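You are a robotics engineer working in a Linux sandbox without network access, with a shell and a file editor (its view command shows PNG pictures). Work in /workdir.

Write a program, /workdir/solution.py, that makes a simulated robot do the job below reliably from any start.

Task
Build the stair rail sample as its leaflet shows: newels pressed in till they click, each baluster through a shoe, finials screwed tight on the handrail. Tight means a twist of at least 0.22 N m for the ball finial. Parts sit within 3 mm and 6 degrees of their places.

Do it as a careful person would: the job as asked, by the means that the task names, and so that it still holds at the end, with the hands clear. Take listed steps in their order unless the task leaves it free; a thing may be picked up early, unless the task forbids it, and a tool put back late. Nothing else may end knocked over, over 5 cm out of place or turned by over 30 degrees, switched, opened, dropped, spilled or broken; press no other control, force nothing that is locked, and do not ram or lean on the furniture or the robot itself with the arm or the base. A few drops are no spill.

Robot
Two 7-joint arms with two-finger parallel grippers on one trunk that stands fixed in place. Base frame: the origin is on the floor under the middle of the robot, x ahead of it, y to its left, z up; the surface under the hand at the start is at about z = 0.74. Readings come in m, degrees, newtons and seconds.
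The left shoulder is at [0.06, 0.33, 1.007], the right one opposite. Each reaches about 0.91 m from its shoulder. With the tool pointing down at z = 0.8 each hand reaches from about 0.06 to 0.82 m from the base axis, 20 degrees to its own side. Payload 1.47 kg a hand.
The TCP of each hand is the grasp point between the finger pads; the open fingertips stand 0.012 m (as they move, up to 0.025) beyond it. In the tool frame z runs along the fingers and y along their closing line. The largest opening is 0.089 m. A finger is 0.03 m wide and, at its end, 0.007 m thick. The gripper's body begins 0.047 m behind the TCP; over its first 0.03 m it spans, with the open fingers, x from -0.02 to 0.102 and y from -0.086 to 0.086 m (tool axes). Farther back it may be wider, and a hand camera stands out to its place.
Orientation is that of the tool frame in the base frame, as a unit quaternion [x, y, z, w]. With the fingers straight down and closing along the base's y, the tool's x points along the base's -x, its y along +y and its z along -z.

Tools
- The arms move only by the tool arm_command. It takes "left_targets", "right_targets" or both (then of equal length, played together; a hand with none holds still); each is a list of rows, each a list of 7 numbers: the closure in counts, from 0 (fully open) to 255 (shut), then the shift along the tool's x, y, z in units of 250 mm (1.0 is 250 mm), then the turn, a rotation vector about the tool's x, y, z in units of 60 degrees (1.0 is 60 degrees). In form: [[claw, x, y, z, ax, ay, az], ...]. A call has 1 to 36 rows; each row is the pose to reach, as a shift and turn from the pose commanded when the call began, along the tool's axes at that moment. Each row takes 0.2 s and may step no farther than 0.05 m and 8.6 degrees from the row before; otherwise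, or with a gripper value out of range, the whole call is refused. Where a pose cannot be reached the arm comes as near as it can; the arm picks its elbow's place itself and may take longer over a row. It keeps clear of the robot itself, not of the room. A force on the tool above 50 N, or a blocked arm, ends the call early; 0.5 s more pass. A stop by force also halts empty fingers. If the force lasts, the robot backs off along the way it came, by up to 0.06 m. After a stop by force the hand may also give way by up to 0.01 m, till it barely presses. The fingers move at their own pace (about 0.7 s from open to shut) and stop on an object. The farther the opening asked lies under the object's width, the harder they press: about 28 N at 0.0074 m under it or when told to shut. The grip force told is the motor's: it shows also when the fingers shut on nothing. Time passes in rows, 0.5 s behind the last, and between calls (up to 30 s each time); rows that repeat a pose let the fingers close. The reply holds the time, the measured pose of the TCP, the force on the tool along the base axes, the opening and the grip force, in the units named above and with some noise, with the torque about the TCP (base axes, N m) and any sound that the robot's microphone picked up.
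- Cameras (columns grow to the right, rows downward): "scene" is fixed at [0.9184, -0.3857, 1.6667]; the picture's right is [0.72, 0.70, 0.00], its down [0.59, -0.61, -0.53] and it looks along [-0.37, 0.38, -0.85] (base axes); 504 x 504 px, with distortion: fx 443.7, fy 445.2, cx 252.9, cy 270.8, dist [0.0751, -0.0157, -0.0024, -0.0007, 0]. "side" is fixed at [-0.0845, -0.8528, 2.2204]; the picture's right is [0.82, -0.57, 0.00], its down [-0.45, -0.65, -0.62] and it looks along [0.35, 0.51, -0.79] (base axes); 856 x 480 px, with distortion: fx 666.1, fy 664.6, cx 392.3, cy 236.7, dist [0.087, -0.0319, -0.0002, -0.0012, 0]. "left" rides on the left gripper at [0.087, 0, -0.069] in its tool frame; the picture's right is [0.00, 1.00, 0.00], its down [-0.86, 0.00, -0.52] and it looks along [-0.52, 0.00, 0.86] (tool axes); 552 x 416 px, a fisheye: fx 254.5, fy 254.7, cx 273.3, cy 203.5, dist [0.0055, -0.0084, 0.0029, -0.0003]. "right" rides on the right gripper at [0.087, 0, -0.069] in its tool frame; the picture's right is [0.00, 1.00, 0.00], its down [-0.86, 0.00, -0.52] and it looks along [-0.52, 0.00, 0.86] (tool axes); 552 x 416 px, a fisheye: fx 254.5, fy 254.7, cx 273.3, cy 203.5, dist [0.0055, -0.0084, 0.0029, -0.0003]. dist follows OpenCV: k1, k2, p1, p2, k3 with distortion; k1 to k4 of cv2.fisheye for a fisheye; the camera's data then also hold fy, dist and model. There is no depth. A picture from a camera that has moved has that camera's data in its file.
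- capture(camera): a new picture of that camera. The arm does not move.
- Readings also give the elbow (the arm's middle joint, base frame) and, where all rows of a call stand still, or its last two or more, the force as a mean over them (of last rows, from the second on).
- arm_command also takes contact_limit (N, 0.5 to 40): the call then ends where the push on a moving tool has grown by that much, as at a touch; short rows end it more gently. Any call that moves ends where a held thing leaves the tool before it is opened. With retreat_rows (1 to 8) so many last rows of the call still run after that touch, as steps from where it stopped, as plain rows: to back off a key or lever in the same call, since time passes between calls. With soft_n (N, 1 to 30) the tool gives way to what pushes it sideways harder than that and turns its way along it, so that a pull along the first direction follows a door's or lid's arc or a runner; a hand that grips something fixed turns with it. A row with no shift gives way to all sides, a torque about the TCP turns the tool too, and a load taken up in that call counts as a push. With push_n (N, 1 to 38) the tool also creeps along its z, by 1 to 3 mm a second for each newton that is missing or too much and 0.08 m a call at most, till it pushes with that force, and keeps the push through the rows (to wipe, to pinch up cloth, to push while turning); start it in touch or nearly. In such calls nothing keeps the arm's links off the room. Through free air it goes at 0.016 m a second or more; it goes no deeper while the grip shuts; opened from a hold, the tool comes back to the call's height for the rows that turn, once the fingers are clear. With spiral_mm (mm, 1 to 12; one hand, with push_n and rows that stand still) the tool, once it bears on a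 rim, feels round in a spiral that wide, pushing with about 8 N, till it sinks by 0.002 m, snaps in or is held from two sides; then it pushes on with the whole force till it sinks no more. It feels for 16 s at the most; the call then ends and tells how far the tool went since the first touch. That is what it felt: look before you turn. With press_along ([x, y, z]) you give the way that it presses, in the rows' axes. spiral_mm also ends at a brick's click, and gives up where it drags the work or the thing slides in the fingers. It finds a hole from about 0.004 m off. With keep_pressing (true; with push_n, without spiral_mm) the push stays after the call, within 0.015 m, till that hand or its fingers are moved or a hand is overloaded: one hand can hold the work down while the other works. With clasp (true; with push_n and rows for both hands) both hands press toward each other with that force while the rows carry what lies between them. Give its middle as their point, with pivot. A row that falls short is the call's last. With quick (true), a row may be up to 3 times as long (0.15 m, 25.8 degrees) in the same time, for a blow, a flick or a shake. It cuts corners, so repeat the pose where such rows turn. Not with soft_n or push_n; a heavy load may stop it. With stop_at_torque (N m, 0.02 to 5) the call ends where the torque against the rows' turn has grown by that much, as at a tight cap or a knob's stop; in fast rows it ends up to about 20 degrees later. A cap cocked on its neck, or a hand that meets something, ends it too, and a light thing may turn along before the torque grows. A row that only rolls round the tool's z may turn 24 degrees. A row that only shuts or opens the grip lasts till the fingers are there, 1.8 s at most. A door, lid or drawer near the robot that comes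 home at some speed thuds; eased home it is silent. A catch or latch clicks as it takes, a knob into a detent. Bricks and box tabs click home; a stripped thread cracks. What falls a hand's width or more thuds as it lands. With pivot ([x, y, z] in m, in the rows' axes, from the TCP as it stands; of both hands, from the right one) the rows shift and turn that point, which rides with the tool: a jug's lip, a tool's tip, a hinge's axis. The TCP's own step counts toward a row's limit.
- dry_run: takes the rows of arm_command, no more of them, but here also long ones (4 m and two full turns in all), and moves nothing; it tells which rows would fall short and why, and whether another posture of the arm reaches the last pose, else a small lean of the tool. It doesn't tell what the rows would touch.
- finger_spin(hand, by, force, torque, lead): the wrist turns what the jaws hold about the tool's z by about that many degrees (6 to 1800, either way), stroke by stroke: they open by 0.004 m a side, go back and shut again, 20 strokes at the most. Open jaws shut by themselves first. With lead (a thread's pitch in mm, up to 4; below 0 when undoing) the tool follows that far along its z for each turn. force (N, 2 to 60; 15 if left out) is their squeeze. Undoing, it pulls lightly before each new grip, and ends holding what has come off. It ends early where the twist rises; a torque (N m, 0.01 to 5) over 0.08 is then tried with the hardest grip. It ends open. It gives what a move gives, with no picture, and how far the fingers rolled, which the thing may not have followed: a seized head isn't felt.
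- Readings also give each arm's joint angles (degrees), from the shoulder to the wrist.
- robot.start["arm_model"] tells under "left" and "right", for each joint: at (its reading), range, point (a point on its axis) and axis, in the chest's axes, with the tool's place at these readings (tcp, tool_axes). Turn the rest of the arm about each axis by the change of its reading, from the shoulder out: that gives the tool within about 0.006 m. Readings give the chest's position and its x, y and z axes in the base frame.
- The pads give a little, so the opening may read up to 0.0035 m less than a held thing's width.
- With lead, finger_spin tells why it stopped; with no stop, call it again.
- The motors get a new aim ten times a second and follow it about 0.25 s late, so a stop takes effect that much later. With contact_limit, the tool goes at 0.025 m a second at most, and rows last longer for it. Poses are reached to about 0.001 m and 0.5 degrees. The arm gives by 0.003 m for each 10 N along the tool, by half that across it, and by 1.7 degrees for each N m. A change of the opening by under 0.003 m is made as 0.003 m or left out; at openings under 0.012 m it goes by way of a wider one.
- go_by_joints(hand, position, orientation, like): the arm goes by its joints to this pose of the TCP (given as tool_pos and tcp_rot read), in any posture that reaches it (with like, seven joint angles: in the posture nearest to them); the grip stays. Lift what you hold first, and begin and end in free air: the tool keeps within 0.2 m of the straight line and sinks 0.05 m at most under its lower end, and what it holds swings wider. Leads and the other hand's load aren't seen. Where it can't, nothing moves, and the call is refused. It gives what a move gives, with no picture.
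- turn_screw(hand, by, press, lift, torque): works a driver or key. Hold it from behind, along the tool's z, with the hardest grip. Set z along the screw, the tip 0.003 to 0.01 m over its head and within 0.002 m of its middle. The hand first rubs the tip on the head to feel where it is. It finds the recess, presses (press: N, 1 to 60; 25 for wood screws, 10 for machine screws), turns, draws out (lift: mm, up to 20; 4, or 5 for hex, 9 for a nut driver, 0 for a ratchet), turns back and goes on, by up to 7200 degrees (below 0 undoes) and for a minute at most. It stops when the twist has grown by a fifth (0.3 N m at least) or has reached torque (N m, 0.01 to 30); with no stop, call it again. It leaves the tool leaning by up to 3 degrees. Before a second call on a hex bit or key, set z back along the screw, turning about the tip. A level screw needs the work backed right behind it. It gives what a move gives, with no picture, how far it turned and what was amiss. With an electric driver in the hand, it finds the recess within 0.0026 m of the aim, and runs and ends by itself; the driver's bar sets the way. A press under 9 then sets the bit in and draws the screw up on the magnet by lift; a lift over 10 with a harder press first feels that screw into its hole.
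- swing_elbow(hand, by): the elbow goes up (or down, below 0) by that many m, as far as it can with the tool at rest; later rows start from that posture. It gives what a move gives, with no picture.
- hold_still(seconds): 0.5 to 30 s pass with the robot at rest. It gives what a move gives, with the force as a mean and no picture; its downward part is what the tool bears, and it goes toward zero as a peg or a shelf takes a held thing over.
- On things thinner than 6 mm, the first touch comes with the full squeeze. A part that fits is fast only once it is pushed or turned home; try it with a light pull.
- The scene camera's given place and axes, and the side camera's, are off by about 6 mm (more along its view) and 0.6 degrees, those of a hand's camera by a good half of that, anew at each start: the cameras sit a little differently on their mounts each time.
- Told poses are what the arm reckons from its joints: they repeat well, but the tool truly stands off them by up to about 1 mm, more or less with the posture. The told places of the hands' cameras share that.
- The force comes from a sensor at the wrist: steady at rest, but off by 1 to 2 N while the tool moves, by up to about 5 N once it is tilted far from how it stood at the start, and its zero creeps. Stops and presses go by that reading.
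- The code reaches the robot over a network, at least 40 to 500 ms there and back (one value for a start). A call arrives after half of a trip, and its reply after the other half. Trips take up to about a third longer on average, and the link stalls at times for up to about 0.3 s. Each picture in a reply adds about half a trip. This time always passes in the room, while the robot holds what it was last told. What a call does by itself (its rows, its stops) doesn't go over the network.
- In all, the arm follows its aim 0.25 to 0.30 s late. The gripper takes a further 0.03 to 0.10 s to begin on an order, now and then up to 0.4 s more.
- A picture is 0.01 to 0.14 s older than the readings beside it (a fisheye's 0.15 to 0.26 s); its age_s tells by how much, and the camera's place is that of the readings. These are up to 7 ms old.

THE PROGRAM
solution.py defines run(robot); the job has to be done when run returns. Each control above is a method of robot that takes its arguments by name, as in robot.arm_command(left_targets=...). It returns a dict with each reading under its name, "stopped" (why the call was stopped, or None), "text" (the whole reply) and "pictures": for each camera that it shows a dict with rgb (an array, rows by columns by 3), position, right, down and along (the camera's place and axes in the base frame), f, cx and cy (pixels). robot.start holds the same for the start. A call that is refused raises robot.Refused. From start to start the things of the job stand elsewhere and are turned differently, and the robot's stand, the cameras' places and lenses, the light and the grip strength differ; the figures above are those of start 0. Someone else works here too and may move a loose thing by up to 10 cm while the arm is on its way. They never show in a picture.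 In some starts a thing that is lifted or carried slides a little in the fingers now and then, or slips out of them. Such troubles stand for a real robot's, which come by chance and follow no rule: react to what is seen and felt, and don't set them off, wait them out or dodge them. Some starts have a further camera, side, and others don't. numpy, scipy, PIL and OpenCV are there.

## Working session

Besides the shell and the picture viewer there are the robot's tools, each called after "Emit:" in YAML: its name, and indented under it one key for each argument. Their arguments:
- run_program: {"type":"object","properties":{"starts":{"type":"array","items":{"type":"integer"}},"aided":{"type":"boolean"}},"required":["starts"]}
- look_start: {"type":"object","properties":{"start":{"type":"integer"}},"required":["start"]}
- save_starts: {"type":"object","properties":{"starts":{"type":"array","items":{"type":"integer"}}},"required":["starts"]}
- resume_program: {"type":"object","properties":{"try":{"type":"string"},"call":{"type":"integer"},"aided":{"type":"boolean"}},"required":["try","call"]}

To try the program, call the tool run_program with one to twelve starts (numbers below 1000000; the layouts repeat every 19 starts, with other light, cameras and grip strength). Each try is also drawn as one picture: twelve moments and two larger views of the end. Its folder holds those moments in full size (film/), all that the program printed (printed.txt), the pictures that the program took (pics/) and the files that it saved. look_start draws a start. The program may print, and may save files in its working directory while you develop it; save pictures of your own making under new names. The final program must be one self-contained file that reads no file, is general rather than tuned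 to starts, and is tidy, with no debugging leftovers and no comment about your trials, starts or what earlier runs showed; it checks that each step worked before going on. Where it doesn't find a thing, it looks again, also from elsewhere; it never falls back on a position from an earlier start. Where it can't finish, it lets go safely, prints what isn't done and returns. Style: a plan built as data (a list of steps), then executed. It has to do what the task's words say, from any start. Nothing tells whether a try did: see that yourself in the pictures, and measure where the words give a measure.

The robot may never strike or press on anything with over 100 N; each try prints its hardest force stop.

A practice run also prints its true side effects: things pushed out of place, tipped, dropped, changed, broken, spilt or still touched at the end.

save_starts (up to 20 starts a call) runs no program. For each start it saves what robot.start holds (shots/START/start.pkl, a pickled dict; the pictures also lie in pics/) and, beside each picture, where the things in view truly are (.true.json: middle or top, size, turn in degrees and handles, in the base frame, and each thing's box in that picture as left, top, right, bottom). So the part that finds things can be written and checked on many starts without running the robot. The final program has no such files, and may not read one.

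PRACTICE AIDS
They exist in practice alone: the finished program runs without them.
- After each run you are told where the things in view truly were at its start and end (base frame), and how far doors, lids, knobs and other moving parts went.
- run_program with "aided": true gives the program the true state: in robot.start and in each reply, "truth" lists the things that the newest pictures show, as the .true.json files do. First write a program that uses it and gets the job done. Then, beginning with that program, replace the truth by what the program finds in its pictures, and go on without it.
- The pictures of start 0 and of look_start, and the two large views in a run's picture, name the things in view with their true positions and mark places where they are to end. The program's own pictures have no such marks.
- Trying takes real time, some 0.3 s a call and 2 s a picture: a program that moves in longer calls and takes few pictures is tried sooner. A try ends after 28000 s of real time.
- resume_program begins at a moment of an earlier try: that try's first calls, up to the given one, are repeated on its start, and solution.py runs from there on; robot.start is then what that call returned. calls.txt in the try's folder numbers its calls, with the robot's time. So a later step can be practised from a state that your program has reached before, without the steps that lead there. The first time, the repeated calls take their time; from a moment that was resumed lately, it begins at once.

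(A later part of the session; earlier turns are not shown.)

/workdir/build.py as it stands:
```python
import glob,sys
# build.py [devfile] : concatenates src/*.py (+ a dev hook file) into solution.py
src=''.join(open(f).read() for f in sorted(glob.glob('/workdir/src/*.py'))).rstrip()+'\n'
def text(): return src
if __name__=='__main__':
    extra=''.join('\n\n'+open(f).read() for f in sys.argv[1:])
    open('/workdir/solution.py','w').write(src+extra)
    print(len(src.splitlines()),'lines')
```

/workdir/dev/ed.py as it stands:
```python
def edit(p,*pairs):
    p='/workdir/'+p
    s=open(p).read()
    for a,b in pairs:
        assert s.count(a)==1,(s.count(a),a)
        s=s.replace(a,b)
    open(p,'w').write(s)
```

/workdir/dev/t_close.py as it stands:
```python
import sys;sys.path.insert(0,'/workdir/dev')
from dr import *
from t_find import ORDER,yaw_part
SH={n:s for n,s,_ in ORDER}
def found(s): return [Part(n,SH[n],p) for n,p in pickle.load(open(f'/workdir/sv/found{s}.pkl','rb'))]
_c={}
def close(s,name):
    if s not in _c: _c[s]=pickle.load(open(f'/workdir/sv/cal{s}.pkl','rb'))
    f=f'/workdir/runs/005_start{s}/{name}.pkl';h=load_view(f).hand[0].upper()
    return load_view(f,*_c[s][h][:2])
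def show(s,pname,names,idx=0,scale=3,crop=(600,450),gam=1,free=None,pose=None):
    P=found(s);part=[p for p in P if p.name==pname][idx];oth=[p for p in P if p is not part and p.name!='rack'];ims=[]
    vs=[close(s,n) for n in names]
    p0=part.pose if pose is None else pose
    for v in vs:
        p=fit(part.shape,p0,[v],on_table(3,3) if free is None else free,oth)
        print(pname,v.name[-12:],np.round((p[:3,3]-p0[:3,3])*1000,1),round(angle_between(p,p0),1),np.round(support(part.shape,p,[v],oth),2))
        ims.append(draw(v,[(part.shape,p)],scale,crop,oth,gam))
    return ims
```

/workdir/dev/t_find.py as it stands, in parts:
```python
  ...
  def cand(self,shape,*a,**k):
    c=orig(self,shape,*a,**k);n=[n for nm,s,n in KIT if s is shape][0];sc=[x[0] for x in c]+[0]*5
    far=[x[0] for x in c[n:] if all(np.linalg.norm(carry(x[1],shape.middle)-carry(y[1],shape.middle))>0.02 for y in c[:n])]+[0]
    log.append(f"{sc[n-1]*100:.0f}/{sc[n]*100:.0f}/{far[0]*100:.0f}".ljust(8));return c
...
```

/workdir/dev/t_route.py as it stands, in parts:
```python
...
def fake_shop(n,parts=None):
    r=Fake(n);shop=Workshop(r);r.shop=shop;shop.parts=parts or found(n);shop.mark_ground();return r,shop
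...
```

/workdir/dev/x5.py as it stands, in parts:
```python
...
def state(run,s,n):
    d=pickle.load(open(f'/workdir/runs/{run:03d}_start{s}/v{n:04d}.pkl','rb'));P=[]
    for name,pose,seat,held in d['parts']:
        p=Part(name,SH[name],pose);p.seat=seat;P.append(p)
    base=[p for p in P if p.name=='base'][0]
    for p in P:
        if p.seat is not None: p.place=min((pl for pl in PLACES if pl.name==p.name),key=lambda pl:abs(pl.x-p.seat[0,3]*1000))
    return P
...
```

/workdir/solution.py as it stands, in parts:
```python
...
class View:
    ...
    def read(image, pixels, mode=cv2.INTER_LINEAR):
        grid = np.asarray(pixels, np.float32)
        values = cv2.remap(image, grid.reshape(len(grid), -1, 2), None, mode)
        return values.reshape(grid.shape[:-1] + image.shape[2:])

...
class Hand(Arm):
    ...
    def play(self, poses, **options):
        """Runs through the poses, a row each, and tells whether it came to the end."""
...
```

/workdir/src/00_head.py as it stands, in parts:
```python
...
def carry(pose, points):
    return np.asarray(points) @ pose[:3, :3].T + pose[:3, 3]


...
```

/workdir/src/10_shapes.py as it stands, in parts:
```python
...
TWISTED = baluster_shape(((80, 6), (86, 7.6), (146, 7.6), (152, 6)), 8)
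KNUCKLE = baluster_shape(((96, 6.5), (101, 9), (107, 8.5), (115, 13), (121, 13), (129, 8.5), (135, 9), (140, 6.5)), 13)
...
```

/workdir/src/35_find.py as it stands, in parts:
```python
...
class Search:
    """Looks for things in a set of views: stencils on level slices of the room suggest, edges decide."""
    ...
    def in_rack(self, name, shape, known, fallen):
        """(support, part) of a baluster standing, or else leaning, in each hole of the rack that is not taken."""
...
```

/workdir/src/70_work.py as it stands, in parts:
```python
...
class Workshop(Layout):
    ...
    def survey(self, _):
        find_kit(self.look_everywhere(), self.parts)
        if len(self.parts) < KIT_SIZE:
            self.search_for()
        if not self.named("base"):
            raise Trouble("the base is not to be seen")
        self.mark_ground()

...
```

```bash
cd /workdir; cat dev/t_route.py; echo ------; cat dev/t_find.py; echo ------; cat dev/t_fallen.py; echo -----; cat dev/drop_hook.py; echo ------; cat dev/log_hook.py; echo -----; cat dev/x5.py; cat dev/x2.py; cat dev/S.py
```

```text
# offline: a fake robot that only does kinematics, to test planning and routes
import sys;sys.path.insert(0,'/workdir/dev')
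from t_close import *
class Fake:
    class Refused(Exception): pass
    def __init__(s,n):
        s.start=pickle.load(open(f'/workdir/shots/{n}/start.pkl','rb'));s.arms={h:Arm(h,s.start) for h in HANDS};s.t=0;s.legs=0;s.w={h:0.0889 for h in HANDS};s.shop=None
    def reply(s):
        r={'stopped':None,'text':''}
        for h,a in s.arms.items():
            T=a.chain.forward(a.joints)[0][0]
            r.update({h+'_tool_pos':T[:3,3],h+'_tcp_rot':Rotation.from_matrix(T[:3,:3]).as_quat(),h+'_joint angles':np.degrees(a.joints),h+'_grip_width':s.w[h],h+'_force':[0,0,0],h+'_wrist_torque':[0,0,0]})
        return r
    def hold_still(s,seconds): s.t+=seconds+.8; return s.reply()
    def go_by_joints(s,hand,position,orientation,like):
        a=s.arms[hand];q,ok=a.chain.solve(frame(Rotation.from_quat(orientation).as_matrix(),position),np.radians(like));assert ok[0]
        P=a.chain.forward(np.linspace(a.joints,q[0],30))[0][:,:3,3];d=unit(P[-1]-P[0]);off=np.linalg.norm(np.cross(P-P[0],d),axis=1).max();sink=min(P[0,2],P[-1,2])-P[:,2].min()
        if off>0.19 or sink>0.045: print('   wide leg',round(off,2),round(sink,3))
        s.t+=1.2+np.degrees(np.abs(q[0]-a.joints).max())/60;s.legs+=1;a.joints=q[0];return s.reply()
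    def arm_command(s,**k):
        h='left' if 'left_targets' in k else 'right';a=s.arms[h];rows=np.array(k[h+'_targets']);T=a.chain.forward(a.joints)[0][0]
        q=a.chain.follow(a.joints,[T@frame(Rotation.from_rotvec(r[4:]*60,degrees=True).as_matrix(),r[1:4]*.25) for r in rows])
        if q is None: print('   falls short')
        else: a.joints=q[-1]
        s.t+=len(rows)*.2+.8;s.w[h]=0.0889*(1-rows[-1,0]/255)
        if rows[-1,0]==255: s.w[h]=CUR[0].width-.001
        return {**s.reply(),'text':'snap'}
def fake_shop(n,parts=None):
    r=Fake(n);shop=Workshop(r);r.shop=shop;shop.parts=parts or found(n);shop.mark_ground();return r,shop
import types
Hand.look=lambda s:s.wait() or types.SimpleNamespace(tool=s.tool)
Workshop.refit=lambda s,part,*a,**k:(part.pose,0.7,100)
Fake.finger_spin=lambda s,**k:{**s.reply(),'fingers rolled':2000,'stopped':'the twist at the wrist rose to the torque asked for'}
def lean(T): return int(round(np.degrees(np.arccos(np.clip(-T[2,2],-1,1)))*np.sign(T[2,0]+1e-9)))
OUT=[];CUR=[]
_take=Workshop.take
def take(s,hand,part,visit): CUR[:]=[visit];return _take(s,hand,part,visit)
Workshop.take=take
def desc(m,tag,t): OUT.append(f"{m.part.name[:1]}{m.part.name.split()[-1][:2]}{tag}:{m.arm.name[0]}{lean(m.take.tool)},{lean(m.leave.tool)}{'A%d'%m.take.askew if m.take.askew else ''}({m.cost:.1f}{'' if time.time()-t<10 else ' %ds'%(time.time()-t)})")
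_det=Workshop.detour
def det(s,place):
    t=time.time();m=_det(s,place)
    desc(m,'*',t) if m else OUT.append('NO-'+place.name+' %ds'%(time.time()-t));return m
Workshop.detour=det
_dir=Workshop.direct_move
def dire(s,place):
    t=time.time();m=_dir(s,place)
    if m and sys._getframe(2).f_code.co_name=='build_in' and (m.cost>2 or time.time()-t>10): desc(m,'',t)
    return m
Workshop.direct_move=dire
def play(r,shop,label):
    t=time.time();OUT.clear()
    for step in PLAN[1:]:
        try: getattr(shop,step.action)(step.place)
        except Trouble as e:
            OUT.append(f'FAIL[{step}: {e}]')
            for h in shop.hands: h.held=None
            if step.action=='build_in':
              for p in shop.loose_for(step.place,shop.parts)[:1]: p.place=step.place;p.pose=shop.seat_of(p.place);p.seat=inverse(shop.base.pose)@p.pose
    print(label,'sim',round(r.t),'cpu',round(time.time()-t),*OUT,flush=True)
if __name__=='__main__':
  for n in map(int,sys.argv[1:]): play(*fake_shop(n),n)
------
import sys;sys.path.insert(0,'/workdir/dev');sys.path.insert(0,'/workdir')
from dr import *
import S
os.chdir('/workdir')
from tr import truth
ORDER=KIT
TN={'base':'oak sample base','handrail':'oak handrail','shoe rail':'oak shoe rail','oak skirt':'oak newel skirt','white skirt':'white newel skirt','finial':'ball finial','shoe':'iron shoe'}
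def yaw_part(p): return np.degrees(np.arctan2(p[1,0],p[0,0])) if abs(p[2,2])>.7 else np.degrees(np.arctan2(p[1,2],p[0,2]))
if __name__=='__main__':
  orig=Search.candidates;log=[]
  def cand(self,shape,*a,**k):
    c=orig(self,shape,*a,**k);n=[n for nm,s,n in KIT if s is shape][0];sc=[x[0] for x in c]+[0]*5
    far=[x[0] for x in c[n:] if all(np.linalg.norm(carry(x[1],shape.middle)-carry(y[1],shape.middle))>0.02 for y in c[:n])]+[0]
    log.append(f"{sc[n-1]*100:.0f}/{sc[n]*100:.0f}/{far[0]*100:.0f}".ljust(8));return c
  Search.candidates=cand
  for s in map(int,sys.argv[1:]):
    vs,cal=survey(s);T=truth(s);known=[];t0=time.time();log.clear()
    find_kit(vs,known);bad=[]
    for t in T:
        e=min([np.linalg.norm(p.middle-t['centre']) for p in known if TN.get(p.name,p.name)==t['name']]+[1])
        if e>0.0035: bad.append((t['name'],round(e*1000)))
    print(f'{s:2d}',len(known),*log,bad,round(time.time()-t0),flush=True)
    pickle.dump([(p.name,p.pose) for p in known],open(f'sv/found{s}.pkl','wb'))
------
# offline: can each fallen part of run 014 be brought to its (last) place?
import sys;sys.path.insert(0,'/workdir/dev')
from x2 import *
def cases(s):
    P0=found(s);seen=[]
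    for k in (0,1):
        if not os.path.exists(f'/workdir/sv/drop{s}_{k}.pkl'): continue
        for n,p,l in pickle.load(open(f'/workdir/sv/drop{s}_{k}.pkl','rb')):
            q=Part(n,SH[n],p,l)
            if q.shape in HANDLING and all(np.linalg.norm(q.middle-o.middle)>0.006 for o in P0+seen if o.name==n): seen.append(q);yield q
def staged(s,q,which=-1):
    P=found(s);r,shop=fake_shop(s,P);places=[pl for pl in PLACES if pl.name==q.name];place=places[which]
    P.remove(min(shop.named(q.name),key=lambda o:np.linalg.norm(o.middle-q.middle)))
    for pl in PLACES[:PLACES.index(place)]:
        o=shop.loose_for(pl,P)[0];o.place=pl;o.pose=shop.seat_of(pl);o.seat=inverse(shop.base.pose)@o.pose
    P[:]=[o for o in P if o.seat is not None or not overlaps(o.shape,o.pose,[q],0.003) or o.shape not in HANDLING]
    q.place=place;P.append(q);return r,shop,place
def attempt(s,q,which=-1):
    tag=f"{s} {q.name} t{np.degrees(np.arccos(np.clip(q.pose[2,2],-1,1))):.0f} {(q.middle*1000).round().astype(int)-(0,0,740)}"
    r,shop,place=staged(s,q,which);OUT.clear();t=time.time();slacks=[]
    try: shop.build_in(place);res='ok'
    except Trouble as e: res=f'FAIL {e}'
    print(tag,res,*OUT,'slack' if shop.slack else '',f'{time.time()-t:.0f}s',flush=True)
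if __name__=='__main__':
    for s in map(int,sys.argv[1:]):
        for q in cases(s): attempt(s,q)
-----
# dev only: drops parts on purpose to see how they land; drags the handrail
def _see(robot):
    robot.capture(camera='scene'); return _S['truth']
def _changes(tag,before,after):
    for t in after:
        if not any(b['name']==t['name'] and np.abs(np.array(b['centre'])-t['centre']).max()<0.0015 and abs(b['tilt']-t['tilt'])<2 for b in before):
            old=[b for b in before if b['name']==t['name'] and not any(a['name']==b['name'] and np.abs(np.array(b['centre'])-a['centre']).max()<0.0015 for a in after)]
            log('DROP',tag,'|',t['name'],t['centre'],'tilt',t['tilt'],'yaw',t['yaw'],'z',t['foot_top_z'],'was',*[(b['centre'],b['tilt'],b['yaw']) for b in old[:1]])
def _drag(shop,part,push,inset,way,length):
    robot=shop.hands[0].robot;top=carry(part.pose,part.shape.corners)[:,2].max()
    spot=np.r_[(part.middle-way*inset)[:2],top+finger_tip(0)]
    hand=shop.hands[int(spot[1]<0)];yaw=np.degrees(np.arctan2(way[1],way[0]))
    shop.park(shop.other(hand));hand.open_to(0)
    stop=shop.stop_at(hand,[tool_pose(spot+(0,0,0.04),yaw+k) for k in (0,180)])
    if not stop: return log('no stop')
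    shop.travel(hand,stop);hand.look();t0=_see(robot)
    hand.move(shift(z=-0.05)@hand.aim,0.003,contact_limit=4)
    hand.move(shift(*way*length)@hand.aim,0.003,push_n=push)
    hand.aim=hand.tool;hand.move(shift(z=0.07)@hand.aim);hand.wait(1)
    t1=_see(robot);_changes(f'drag {part.name} push {push} inset {inset} way {way*length*1000}',t0,t1)
    t=min((t for t in t1 if t['name'].endswith(part.name)),key=lambda t:np.linalg.norm(part.middle-t['centre']))
    yaw0=np.degrees(np.arctan2(part.pose[1,0],part.pose[0,0]))
    if t['tilt']<5: part.pose=shift(*(np.array(t['centre'])-part.middle)[:2])@nudged(part.pose,np.radians([0,0,0,0,0,(t['yaw']-yaw0+45)%90-45]),part.middle)
def _drop(shop,name,rng,gone):
    robot=shop.hands[0].robot
    options=[p for p in shop.named(name) if p not in gone];rng.shuffle(options)
    for part in options:
        place=next(pl for pl in PLACES if pl.name==name);others=shop.without(part)
        here=Site(part,part.pose,others);there=Site(part,shift(z=HANDLING[part.shape].slide)@shop.seat_of(place),[shop.base],is_seat=True)
        move=best_move(shop.hands,here,there) or best_move(shop.hands,here,here)
        if move: break
    else: return log('no move for',name)
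    hand=move.arm;shop.park(shop.other(hand));t0=_see(robot);gone.append(part)
    shop.take(hand,part,move.take);hand.wait();log('lifted F',hand.force,'M',hand.torque*1000,'lever',(part.middle-hand.tool[:3,3])*1000)
    up=rng.uniform(0.0,0.15) if rng.random()<0.8 else rng.uniform(0.15,0.25);side=(move.leave.raised.tool[:3,3]-hand.aim[:3,3])*[1,1,0]*up*rng.uniform(0,1.5)
    for _ in range(4):
        goal=shift(*side[:2],up)@hand.aim;path=hand.chain.follow(hand.joints,line(hand.aim,shift(z=0.04)@goal))
        if path is not None and hand.clearance(path,hand.opening,shop.room_for(hand),hand.load)>0.004: break
        up,side=up*0.7,side*0
    hand.move(goal,0.02);hand.held=None;hand.claw=int(round(255*(1-(move.take.width+0.008)/WIDEST)))
    hand.move(shift(z=0.04)@hand.aim,0.008);hand.open_to(min(WIDEST,move.take.width+0.03));hand.move(shift(z=0.03)@hand.aim);hand.wait(2)
    t1=_see(robot);_changes(f'{name} up {up*1000:.0f}+{(move.take.raised.tool[2,3]-move.take.tool[2,3])*1000:.0f} lean {np.degrees(lean_of(move.take.tool)):.0f}',t0,t1)
    new=[t for t in t1 if t['name'].split()[-1]==name.split()[-1] and not any(np.abs(np.array(b['centre'])-t['centre']).max()<0.0015 for b in t0)]
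    if new: 
        t=new[0];size=np.array(t['size'])*500;lo,hi=np.array(t['foot_top_z'])*1000
        r=max(size)*0.7;part.shape=Shape([(WOOD,[oblong(0,10,10),oblong(10,10,10)])],[(-r,r,-r,r,lo,hi)]);part.pose=shift(*t['centre'][:2]);part.name='dropped'
def _experiment(robot):
    shop=Workshop(robot);shop.survey(None);rng=np.random.default_rng(int(robot.start['left_tool_pos'][0]*1e4)+1);gone=[]
    _lk=Hand.look
    def lk(s): v=_lk(s);log('   tare F',s.force,'M',s.torque*1000);return v
    Hand.look=lk
    def attempt(f,*a):
        try: f(*a)
        except shop.mishaps as e:
            log('TROUBLE',e)
            try: shop.clear_hands()
            except shop.mishaps as e: log('TROUBLE2',e)
    rail=shop.named('handrail')[0];way=rail.pose[:3,1]*np.sign(rail.pose[:3,1]@(rail.middle-shop.base.middle))
    push=int(rng.choice([5,8,12,18]));inset=float(rng.choice([0,0.008]))
    attempt(_drag,shop,rail,push,inset,way,0.02);attempt(_drag,shop,rail,push,0.008-inset,-way,0.02)
    woods=['white','oak'];rng.shuffle(woods)
    for batch in (['handrail','twisted baluster',woods[0]+' newel',woods[1]+' skirt','finial','shoe','knuckle baluster'],['shoe rail','knuckle baluster',woods[1]+' newel',woods[0]+' skirt','shoe','finial','twisted baluster']):
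        for name in batch: attempt(_drop,shop,name,rng,gone)
        log('SURVEY')
        for hand in shop.hands: attempt(shop.look_round,hand)
        log('TRUTH',_see(robot))
_run=_experiment
------
# dev only: logs every call, fit and picture
import pickle,time,traceback,re
_LOG=open('log.txt','w');_S={'n':0,'t':0,'truth':None,'shop':None}
np.set_printoptions(suppress=True,linewidth=200,precision=2)
def log(*a): print(f"[{_S['n']} {_S['t']:.0f}s]",*a,file=_LOG,flush=True)
class _Robot:
    def __init__(s,r): s._r=r; s.start=r.start; s.Refused=r.Refused; s.pics=0
    def __getattr__(s,name):
        f=getattr(s._r,name)
        def call(**kw):
            try: r=f(**kw)
            except s.Refused as e: log('REFUSED',name,e); raise
            _S['n']+=1; _S['t']=r.get('time_s',_S['t'])
            if name=='capture':
                s.pics+=1; _S['pic']=r['pictures'][kw['camera']]; _S['truth']=r.get('truth'); return r
            if name=='hold_still' and kw['seconds']<=0.5: return r
            h=kw.get('hand') or ('left' if 'left_targets' in kw else 'right')
            opt={k:v for k,v in kw.items() if k not in('hand','left_targets','right_targets','position','orientation','like','press_along')}
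            extra=[l for l in r['text'].splitlines() if not re.match(r'(time_s|left_|right_|chest|truth)',l)]
            if name=='dry_run': log(name,r['text']); return r
            rows=kw.get(h+'_targets')
            info=f"{len(rows)}r c{rows[-1][0]:.0f} d{np.array(rows[-1][1:4])*250} a{np.linalg.norm(rows[-1][4:])*60:.1f}" if rows else ''
            if name=='go_by_joints': info=f"dJ{np.abs(np.array(r[h+'_joint angles'])-kw['like']).max():.0f} J{np.round(r[h+'_joint angles']).astype(int)}"
            log(name[:3],h[0],info,opt or '','p',np.array(r[h+'_tool_pos'])*1000,'F',r[h+'_force'],'M',r[h+'_wrist_torque'],'w',r[h+'_grip_width'],'STOP '+str(r['stopped']) if r['stopped'] else '',*extra)
            return r
        return call
_look=Hand.look
def _look2(self):
    v=_look(self);shop=_S['shop'];v.n=_S['n']
    pic={k:x for k,x in _S['pic'].items()}
    pic['rgb']=cv2.imencode('.png',np.asarray(pic['rgb'],np.uint8))[1]
    pickle.dump(dict(pic=pic,hand=self.name,tool=self.tool,opening=self.opening,mount=self.mount,colour=self.colour,truth=_S['truth'],joints=[h.joints for h in shop.hands],
        parts=[(p.name,p.pose,p.seat,p is self.held) for p in shop.parts]),open(f"v{_S['n']:04d}.pkl",'wb'))
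    log('look',self.name[0]);return v
Hand.look=_look2
def _planned(name):
    f=getattr(Workshop,name)
    def g(s,place):
        t=time.process_time();m=f(s,place);L=lambda T:int(round(np.degrees(lean_of(T))*np.sign(T[2,0]+1e-9)))
        log('####',name,place.name,place.x,*([m.part.name,m.arm.name,'lean',L(m.take.tool),L(m.leave.tool),f'askew {m.take.askew} w {m.take.width*1000:.0f}/{m.take.opening*1000:.0f} cost {m.cost:.1f} from',m.part.pose[:3,3]*1000,'to',m.leave.pose[:3,3]*1000] if m else ['NONE']),f'{time.process_time()-t:.0f}s');return m
    setattr(Workshop,name,g)
_planned('direct_move');_planned('detour')
def _truth(part,pose):
    T=[t for t in _S['truth'] or [] if part.name.split()[-1] in t['name'].split()[-1:]]
    if not T: return ''
    m=carry(pose,part.shape.middle);t=min(T,key=lambda t:np.linalg.norm(m-t['centre']))
    yaw=np.degrees(np.arctan2(pose[1,0],pose[0,0]))
    return f"vs truth {(m-t['centre'])*1000} yaw {(yaw-t['yaw']+45)%90-45:.1f} tilt {np.degrees(np.arccos(np.clip(pose[2,2],-1,1))):.1f}/{t['tilt']}"
_refit=Workshop.refit
def _refit2(self,part,views,free,*a,**k):
    before=part.pose;pose,share,edges=_refit(self,part,views,free,*a,**k)
    log('   fit',part.name,'moved',(carry(pose,part.shape.middle)-carry(before,part.shape.middle))*1000,f'{angle_between(pose,before):.1f}deg share {share:.2f}/{edges:.0f}',_truth(part,pose))
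    return pose,share,edges
Workshop.refit=_refit2
def _trace(cls,name):
    f=getattr(cls,name)
    def g(self,*a,**k):
        log('==',name,*[getattr(x,'name',x) for x in a if isinstance(x,(str,Part,Hand,Trouble,Place))]);t=time.process_time()
        try: return f(self,*a,**k)
        except Trouble as e: log('TROUBLE in',name,e); raise
    setattr(cls,name,g)
for _n in TRACE if 'TRACE' in globals() else ('build_in','take','put_down','lower','press','screw','search_for','inspect','clear_hands'):
    if hasattr(Workshop,_n): _trace(Workshop,_n)
_init=Workshop.__init__
def _init2(self,robot): _init(self,robot); _S['shop']=self
Workshop.__init__=_init2
_run=run
def run(robot):
    try: _run(_Robot(robot))
    except Exception as e: log(traceback.format_exc()); print('EXC',repr(e))
    log('end cpu',time.process_time())
-----
import sys;sys.path.insert(0,'/workdir/dev')
from x2 import *
def state(run,s,n):
    d=pickle.load(open(f'/workdir/runs/{run:03d}_start{s}/v{n:04d}.pkl','rb'));P=[]
    for name,pose,seat,held in d['parts']:
        p=Part(name,SH[name],pose);p.seat=seat;P.append(p)
    base=[p for p in P if p.name=='base'][0]
    for p in P:
        if p.seat is not None: p.place=min((pl for pl in PLACES if pl.name==p.name),key=lambda pl:abs(pl.x-p.seat[0,3]*1000))
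    return P
def brute(shop,p):
    H=HANDLING[p.shape];others=shop.without(p);around=room_of(others);h=shop.hands[1]
    groups=[g for g in H.groups if abs(g.width-.032)<1e-4];out=[]
    for dy in range(0,360,15):
        pose=p.pose@turn('z',dy);firsts=np.array([pose@g.tools[0] for g in groups]);J,S=h.chain.postures(firsts)
        for g,j,s in zip(groups,J,S):
            if np.isinf(s): continue
            T=pose@g.tools;f,b=hand_gaps(T,0.05,around);ok=f>0.0014
            if not ok.any(): continue
            k=np.argmax(np.where(ok,b,-1));jj,a=h.chain.solve(T[k],j,limits=Chain.EASY)
            out.append((min(b[k],h.link_gaps(jj,around)[0]),dy,(dy+45)%90-45,round(yaw_of(T[k])),lean(T[k]),b[k].round(4),h.link_gaps(jj,around)[0].round(4),a[0],np.degrees(jj[0]).round()))
    for o in sorted(out,key=lambda o:-o[0])[:12]: print(*o[1:])
if __name__=='__main__':
  ims=[]
  for r,shop in (fake_shop(3,state(11,3,214)),fake_shop(8)):
    ims.append(top(shop)[:,500:]);p=max(shop.named('shoe'),key=lambda p:p.pose[0,3]);print(p.pose[:3,3],shop.named('leaflet')[0].pose.round(3)[:2]);brute(shop,p)
  cv2.imwrite('v/a.png',np.hstack(ims))
import sys;sys.path.insert(0,'/workdir/dev')
from t_route import *
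def top(shop,extra=(),name='v/a.png'):
    im=np.full((900,1300,3),255,np.uint8);P=lambda p:np.stack([650-p[...,1]*900,950-p[...,0]*900],-1).astype(np.int32)
    for p in shop.parts:
        for T,h in zip(*placed(p.pose,p.shape.boxes)):
            c=carry(T,np.array(list(itertools.product((-1,1),repeat=3)))*h);cv2.polylines(im,[cv2.convexHull(P(c))],True,(0,0,0),1)
        cv2.putText(im,p.name,tuple(P(p.middle).tolist()),0,.4,(0,0,255),1)
    for h in shop.hands: cv2.circle(im,tuple(P(h.chain.shoulder).tolist()),8,(255,0,0),-1)
    if shop.ground is not None: cv2.polylines(im,[P(shop.ground[:,0])],True,(0,200,0),1)
    return im
if __name__=='__main__':
  ims=[]
  for n,x in ((0,.82),(8,.85)):
    r,shop=fake_shop(n);shop.mark_ground();ims.append(top(shop)[:,500:])
    for p in shop.named('shoe'):
        if p.pose[0,3]<x: continue
        here=Site(p.shape,p.pose,shop.without(p));h=shop.hands[1];R=here.reach(h)
        for key in R:
            tools=here.tools(key);op=0.042
            j,a=h.chain.solve(tools,np.tile(R[key][0],(len(tools),1)),limits=Chain.EASY)
            f,b=hand_gaps(tools,op,here.close);lg=h.link_gaps(j,here.around)
            ok=f>0.0014
            if ok.any(): print(n,key,lean(tools[0]),np.degrees(j[0]).round(),'body',b[ok].max().round(4),'link',lg[ok].max().round(4))
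  cv2.imwrite('v/a.png',np.hstack(ims))
# from S import * : everything in src, plus loaders for saved data
import glob,pickle,time,sys,os
for _f in sorted(glob.glob('/workdir/src/*.py')): exec(compile(open(_f).read(),_f,'exec'))
np.set_printoptions(suppress=True,linewidth=200,precision=4)
def load_view(f,mount=np.eye(4),colour=None):
    d=pickle.load(open(f,'rb')); o=np.array(d['pic']['position'])
    h=min(HANDS,key=lambda h:np.linalg.norm(o-d['cmd'][h][0]))
    v=View(d['pic'],frame(d['cmd'][h][1],d['cmd'][h][0]),d['last'][h+'_grip_width'],mount,colour); v.hand=h; v.name=f
    return v
def survey(s,fresh=False):
    f=f'/workdir/sv/cal{s}.pkl'; out=[]
    cal=pickle.load(open(f,'rb')) if os.path.exists(f) and not fresh else {}
    for h in 'LR':
        vs=[load_view(f'/workdir/sv/{s}/{h}{k}.pkl',*cal.get(h,(np.eye(4),None))[:2]) for k in range(8)]
        if h not in cal:
            col=np.median([v.table_colour() for v in vs],0)
            for v in vs: v.balance(col)
            m=calibrate(vs); cal[h]=(m,col,0)
            pickle.dump(cal,open(f,'wb'))
        out+=vs
    return out,cal
```

```bash
cd /workdir; ls runs | sed 's/_start.*//' | sort | uniq -c; ls sv | head -60
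```

```text
      1 002
      1 003
      4 004
      4 005
     10 006
      9 007
      6 008
      2 009
      8 010
     12 011
      4 012
     12 013
     12 014
0
1
10
11
12
13
14
15
16
17
18
2
3
4
5
6
7
8
9
cal0.pkl
cal1.pkl
cal10.pkl
cal11.pkl
cal12.pkl
cal13.pkl
cal14.pkl
cal15.pkl
cal16.pkl
cal17.pkl
cal18.pkl
cal2.pkl
cal3.pkl
cal4.pkl
cal5.pkl
cal6.pkl
cal7.pkl
cal8.pkl
cal9.pkl
drop0_0.pkl
drop0_1.pkl
drop11_0.pkl
drop11_1.pkl
drop12_0.pkl
drop12_1.pkl
drop16_0.pkl
drop16_1.pkl
drop17_0.pkl
drop17_1.pkl
drop2_0.pkl
drop2_1.pkl
drop4_0.pkl
drop4_1.pkl
drop5_0.pkl
drop5_1.pkl
drop7_0.pkl
drop7_1.pkl
drop8_0.pkl
drop8_1.pkl
drop9_0.pkl
drop9_1.pkl
```

```bash
cd /workdir; export OMP_NUM_THREADS=1 OPENBLAS_NUM_THREADS=1; python3 - <<'E'
import sys;sys.path.insert(0,'dev')
from ed import edit
edit('dev/t_route.py',("Workshop.refit=lambda s,part,*a,**k:(part.pose,0.7,100)\n","Workshop.refit=lambda s,part,*a,**k:(part.pose,0.7,100)\nWorkshop.is_shifted=lambda *a:False\n"))
edit('dev/t_find.py',("""  def cand(self,shape,*a,**k):
    c=orig(self,shape,*a,**k)""","""  def cand(self,name,shape,*a,**k):
    c=orig(self,name,shape,*a,**k)"""),("np.linalg.norm(carry(x[1],shape.middle)-carry(y[1],shape.middle))","np.linalg.norm(x[1].middle-y[1].middle)"))
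E
mkdir -p bak/found; cp sv/found*.pkl bak/found/
(python3 dev/t_find.py 0 1 2 3 4 5 6 7 8 9 > v/f1.txt 2>&1 &) ; python3 dev/t_find.py 10 11 12 13 14 15 16 17 18 > v/f2.txt 2>&1; sleep 45; cat v/f1.txt v/f2.txt
```

```text
 0 20 69/37/17 63/23/23 74/17/17 79/11/11 78/27/27 55/34/21 60/2/2   58/44/44 62/8/8   63/27/27 67/37/15 82/23/23 73/61/61 69/63/63 [] 30
 1 20 66/38/15 59/13/13 70/21/21 69/44/44 77/25/25 53/18/18 63/2/2   63/48/48 61/9/9   62/25/25 73/39/13 85/27/27 69/61/61 69/62/62 [] 30
 2 20 66/36/11 57/25/25 73/28/28 82/10/10 67/28/28 40/21/21 69/11/11 46/19/19 51/6/6   53/18/18 62/35/8  87/28/28 79/71/71 76/61/61 [] 29
 3 20 66/34/13 59/18/18 62/16/16 74/16/16 78/29/29 54/54/17 63/8/8   51/15/15 56/7/7   61/61/23 65/32/27 81/27/27 60/53/53 59/55/55 [] 31
 4 20 65/33/13 63/13/13 69/14/14 67/30/30 78/24/24 52/18/18 52/9/9   46/14/14 56/14/14 60/22/22 63/63/30 78/25/25 71/63/63 69/60/60 [] 31
 5 20 65/31/28 58/15/15 63/32/32 78/31/31 77/28/28 53/53/19 54/11/11 55/42/42 59/13/13 60/19/19 62/35/23 84/26/26 74/68/68 73/65/65 [] 29
 6 20 66/33/10 61/13/13 71/32/32 75/36/36 75/27/27 48/48/18 59/10/10 48/20/20 53/12/12 57/23/23 63/33/23 87/28/28 79/67/67 76/67/67 [] 29
 7 20 68/35/25 61/17/17 75/26/26 74/15/15 75/30/30 52/52/31 67/11/11 45/13/13 54/9/9   53/19/19 64/39/28 89/27/27 66/66/66 60/58/58 [] 28
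 8 20 68/36/29 60/13/13 68/14/14 74/26/26 82/23/23 57/57/21 62/7/7   58/58/43 61/9/9   63/26/26 67/39/6  86/26/26 73/68/68 73/60/60 [] 26
 9 20 61/31/11 59/14/14 65/22/22 68/45/45 70/28/28 46/46/19 59/9/9   48/36/36 52/9/9   51/18/18 57/57/24 75/27/27 67/61/61 66/61/61 [] 26
10 20 68/36/23 59/18/18 68/9/9   70/15/15 77/22/22 47/47/17 53/9/9   59/13/13 59/6/6   65/23/23 71/37/29 85/27/27 75/68/68 66/61/61 [('oak newel', 4)] 31
11 20 66/32/16 60/15/15 67/27/27 76/18/18 73/30/30 46/17/17 59/11/11 58/44/44 55/14/14 61/19/19 66/39/23 84/26/26 71/61/61 67/65/65 [] 32
12 20 67/34/26 53/22/22 62/16/16 74/17/17 77/27/27 51/50/32 59/2/2   55/41/41 53/7/7   58/20/20 58/35/16 80/23/23 74/64/64 71/62/62 [] 30
13 20 67/36/25 60/16/16 70/28/28 77/8/8   78/27/27 56/56/22 58/2/2   56/40/40 62/7/7   64/24/24 70/34/15 86/25/25 74/63/63 71/67/67 [] 30
14 20 62/34/24 64/20/20 70/25/25 72/17/17 79/28/28 57/57/20 59/10/10 64/49/49 62/15/15 63/25/25 69/35/25 85/27/27 80/69/69 77/64/64 [] 30
15 20 66/33/17 53/14/14 59/26/26 73/25/25 70/24/24 49/16/16 44/10/10 53/53/38 56/14/14 58/20/20 64/34/29 72/30/30 58/51/51 57/39/39 [] 29
16 20 65/34/8  61/15/15 71/14/14 67/14/14 74/28/28 52/52/20 63/9/9   54/39/39 54/14/14 57/19/19 57/57/28 83/26/26 82/68/68 74/71/71 [] 29
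17 20 65/34/10 58/16/16 62/28/28 72/16/16 71/21/21 49/49/18 48/9/9   52/38/38 50/6/6   51/19/19 56/37/29 79/22/22 70/64/64 73/61/61 [] 29
18 20 65/32/24 51/15/15 64/27/27 77/17/17 75/29/29 45/45/18 54/8/8   44/16/16 55/13/13 59/20/20 63/34/27 83/26/26 60/55/55 60/53/53 [] 27
```

```bash
cd /workdir; export OMP_NUM_THREADS=1 OPENBLAS_NUM_THREADS=1; cat > dev/t_bal.py <<'E'
import sys;sys.path.insert(0,'/workdir/dev')
from t_close import *
for s in map(int,sys.argv[1:]):
    vs,cal=survey(s);P=found(s);known=[p for p in P if p.shape not in (TWISTED,KNUCKLE)];S=Search(vs)
    a=list(S.in_rack('t',TWISTED,known,False));b=list(S.in_rack('k',KNUCKLE,known,False));out=[]
    for (x,p),(y,q) in zip(a,b):
        t=min(P,key=lambda o:np.linalg.norm(o.middle-p.middle))
        out.append(f"{t.name[0]} {x*100:.0f}/{y*100:.0f} {100*(y-x):+.0f}")
    print(s,*sorted(out),sep='  |  ',flush=True)
E
cat dev/t_close.py | head -20; python3 dev/t_bal.py $(seq 0 18)
```

```text
import sys;sys.path.insert(0,'/workdir/dev')
from dr import *
from t_find import ORDER,yaw_part
SH={n:s for n,s,_ in ORDER}
def found(s): return [Part(n,SH[n],p) for n,p in pickle.load(open(f'/workdir/sv/found{s}.pkl','rb'))]
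_c={}
def close(s,name):
    if s not in _c: _c[s]=pickle.load(open(f'/workdir/sv/cal{s}.pkl','rb'))
    f=f'/workdir/runs/005_start{s}/{name}.pkl';h=load_view(f).hand[0].upper()
    return load_view(f,*_c[s][h][:2])
def show(s,pname,names,idx=0,scale=3,crop=(600,450),gam=1,free=None,pose=None):
    P=found(s);part=[p for p in P if p.name==pname][idx];oth=[p for p in P if p is not part and p.name!='rack'];ims=[]
    vs=[close(s,n) for n in names]
    p0=part.pose if pose is None else pose
    for v in vs:
        p=fit(part.shape,p0,[v],on_table(3,3) if free is None else free,oth)
        print(pname,v.name[-12:],np.round((p[:3,3]-p0[:3,3])*1000,1),round(angle_between(p,p0),1),np.round(support(part.shape,p,[v],oth),2))
        ims.append(draw(v,[(part.shape,p)],scale,crop,oth,gam))
    return ims
0  |  k 61/69 +8  |  k 61/71 +11  |  t 73/45 -28  |  t 81/63 -19
1  |  k 60/69 +9  |  k 61/71 +10  |  t 69/43 -26  |  t 84/62 -23
2  |  k 64/76 +12  |  k 71/79 +8  |  t 79/56 -24  |  t 84/61 -23
3  |  k 50/59 +9  |  k 53/61 +8  |  t 60/38 -22  |  t 74/55 -19
4  |  k 59/69 +9  |  k 63/72 +9  |  t 71/49 -21  |  t 80/60 -20
5  |  k 67/73 +6  |  k 68/75 +7  |  t 74/60 -14  |  t 83/65 -18
6  |  k 63/76 +14  |  k 67/77 +9  |  t 79/56 -23  |  t 85/67 -17
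7  |  k 55/60 +5  |  k 66/76 +9  |  t 66/53 -13  |  t 83/58 -25
8  |  k 63/73 +10  |  k 68/75 +7  |  t 73/48 -25  |  t 81/60 -22
9  |  k 56/61 +5  |  k 61/68 +7  |  t 67/52 -15  |  t 80/66 -14
10  |  k 57/66 +9  |  k 68/76 +8  |  t 75/52 -24  |  t 84/61 -23
11  |  k 57/65 +8  |  k 61/69 +8  |  t 71/58 -13  |  t 82/67 -15
12  |  k 62/71 +9  |  k 64/74 +10  |  t 74/55 -19  |  t 77/62 -15
13  |  k 61/73 +12  |  k 63/71 +9  |  t 74/55 -18  |  t 82/67 -15
14  |  k 66/77 +11  |  k 69/77 +8  |  t 80/59 -20  |  t 82/64 -19
15  |  k 50/59 +8  |  k 51/57 +6  |  t 58/34 -23  |  t 61/39 -22
16  |  k 66/74 +9  |  k 68/79 +11  |  t 82/60 -22  |  t 87/71 -17
17  |  k 63/73 +10  |  k 64/73 +9  |  t 70/46 -24  |  t 81/61 -19
18  |  k 54/60 +7  |  k 55/62 +8  |  t 60/38 -22  |  t 77/53 -24
```

```bash
cd /workdir; export OMP_NUM_THREADS=1 OPENBLAS_NUM_THREADS=1; (python3 dev/t_route.py 0 1 2 3 4 5 6 7 8 9 > v/r1.txt 2>&1 &) ; python3 dev/t_route.py 10 11 12 13 14 15 16 17 18 > v/r2.txt 2>&1; sleep 20; cat v/r1.txt v/r2.txt
```

```text
Still running in the background as job /tmp/bash_jobs.1000/27e694768bf7 (pid 8175).
```

```bash
cd /workdir; cat v/r1.txt v/r2.txt; ps aux | grep t_route | head -3
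```

```text
0 sim 741 cpu 66 ssh*:r50,50A30(4.8) ffi*:l-18,70(2.9) ffi*:l43,-45(4.5)
1 sim 711 cpu 59 ffi*:l-23,65(2.8) ffi*:l-33,55(3.1)
2 sim 710 cpu 69 ffi*:l58,-30(3.0) ffi*:r-28,60(2.7)
3 sim 743 cpu 101 ffi*:l-33,55(2.6) ffi*:l12,12(2.4 36s) ffi*:r43,-45(2.9 10s)
4 sim 713 cpu 62 ffi*:l-23,65(3.1) ffi*:r53,-35(2.9)
5 sim 713 cpu 83 ffi*:r-18,70(3.0 16s) ffi*:r-38,50(2.8 12s)
6 sim 714 cpu 65 ffi*:l-23,65(3.6 12s) ffi*:l-33,55(2.7)
7 sim 725 cpu 69 ffi*:l-28,60(3.4) ffi*:r-18,70(3.6 12s)
8 sim 743 cpu 65 ssh*:r40,40A-15(3.9) ffi*:l-13,75(3.3) ffi*:l53,-35(3.8)
9 sim 733 cpu 66 ffi*:l-28,60(3.1) ffi*:r-38,50(2.5 13s)
10 sim 748 cpu 142 ffi*:l-28,60(3.1) ffi*:l7,7(3.1 70s) ffi*:l-23,65(3.0 14s)
11 sim 734 cpu 77 ffi*:l48,-40(2.8 11s) ffi*:r43,-45(2.8 13s)
12 sim 798 cpu 107 ffi*:l-28,60(2.8) ffi*:l-23,65(2.7) wne*:l55,55(5.5 15s) NO-oak newel 17s one*:l35,35(2.7) one*:l-10,-10(1.7)
13 sim 770 cpu 90 ffi*:l-2,-2(2.5 28s) ffi*:l-28,60(3.3) ffi*:l-33,55(3.0) NO-white newel 1s wne*:l25,25(2.5)
14 sim 737 cpu 75 ffi*:l-23,65(3.6) ffi*:r43,-45(3.3 12s)
15 sim 749 cpu 133 ffi*:l2,2(1.6 54s) ffi*:l-23,65(2.8 12s) ffi*:r-28,60(2.6 12s)
16 sim 706 cpu 56 ffi*:r-18,70(3.6) ffi*:r48,-40(2.9 12s)
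17 sim 705 cpu 67 ffi*:l-38,50(2.6) ffi*:r-33,55(2.7 14s)
18 sim 724 cpu 59 ffi*:l-28,60(2.7) ffi*:l-38,50(2.8)
agent     8284  0.0  0.0   4320  2648 ?        S    16:46   0:00 grep t_route
```

```bash
cd /workdir; export OMP_NUM_THREADS=1 OPENBLAS_NUM_THREADS=1; cat > /tmp/t.py <<'E'
import sys;sys.path.insert(0,'/workdir/dev')
from x5 import *
r,shop=fake_shop(8,state(13,27,450));play(r,shop,27)
E
python3 /tmp/t.py; cp -r src bak/src_1650; python3 build.py dev/log_hook.py; python3 -c "import ast;ast.parse(open('/workdir/solution.py').read())"; awk 'length>120' src/*.py | wc -l; nohup python3 dev/t_fallen.py 0 2 4 5 7 16 17 > v/fallen.txt 2>&1 &
```

```text
27 sim 154 cpu 5 NO-handrail 0s NO-white skirt 0s NO-white skirt 0s NO-oak skirt 0s NO-oak skirt 0s NO-white newel 0s NO-white newel 0s NO-oak newel 0s NO-oak newel 0s NO-handrail 0s
1989 lines
8
```

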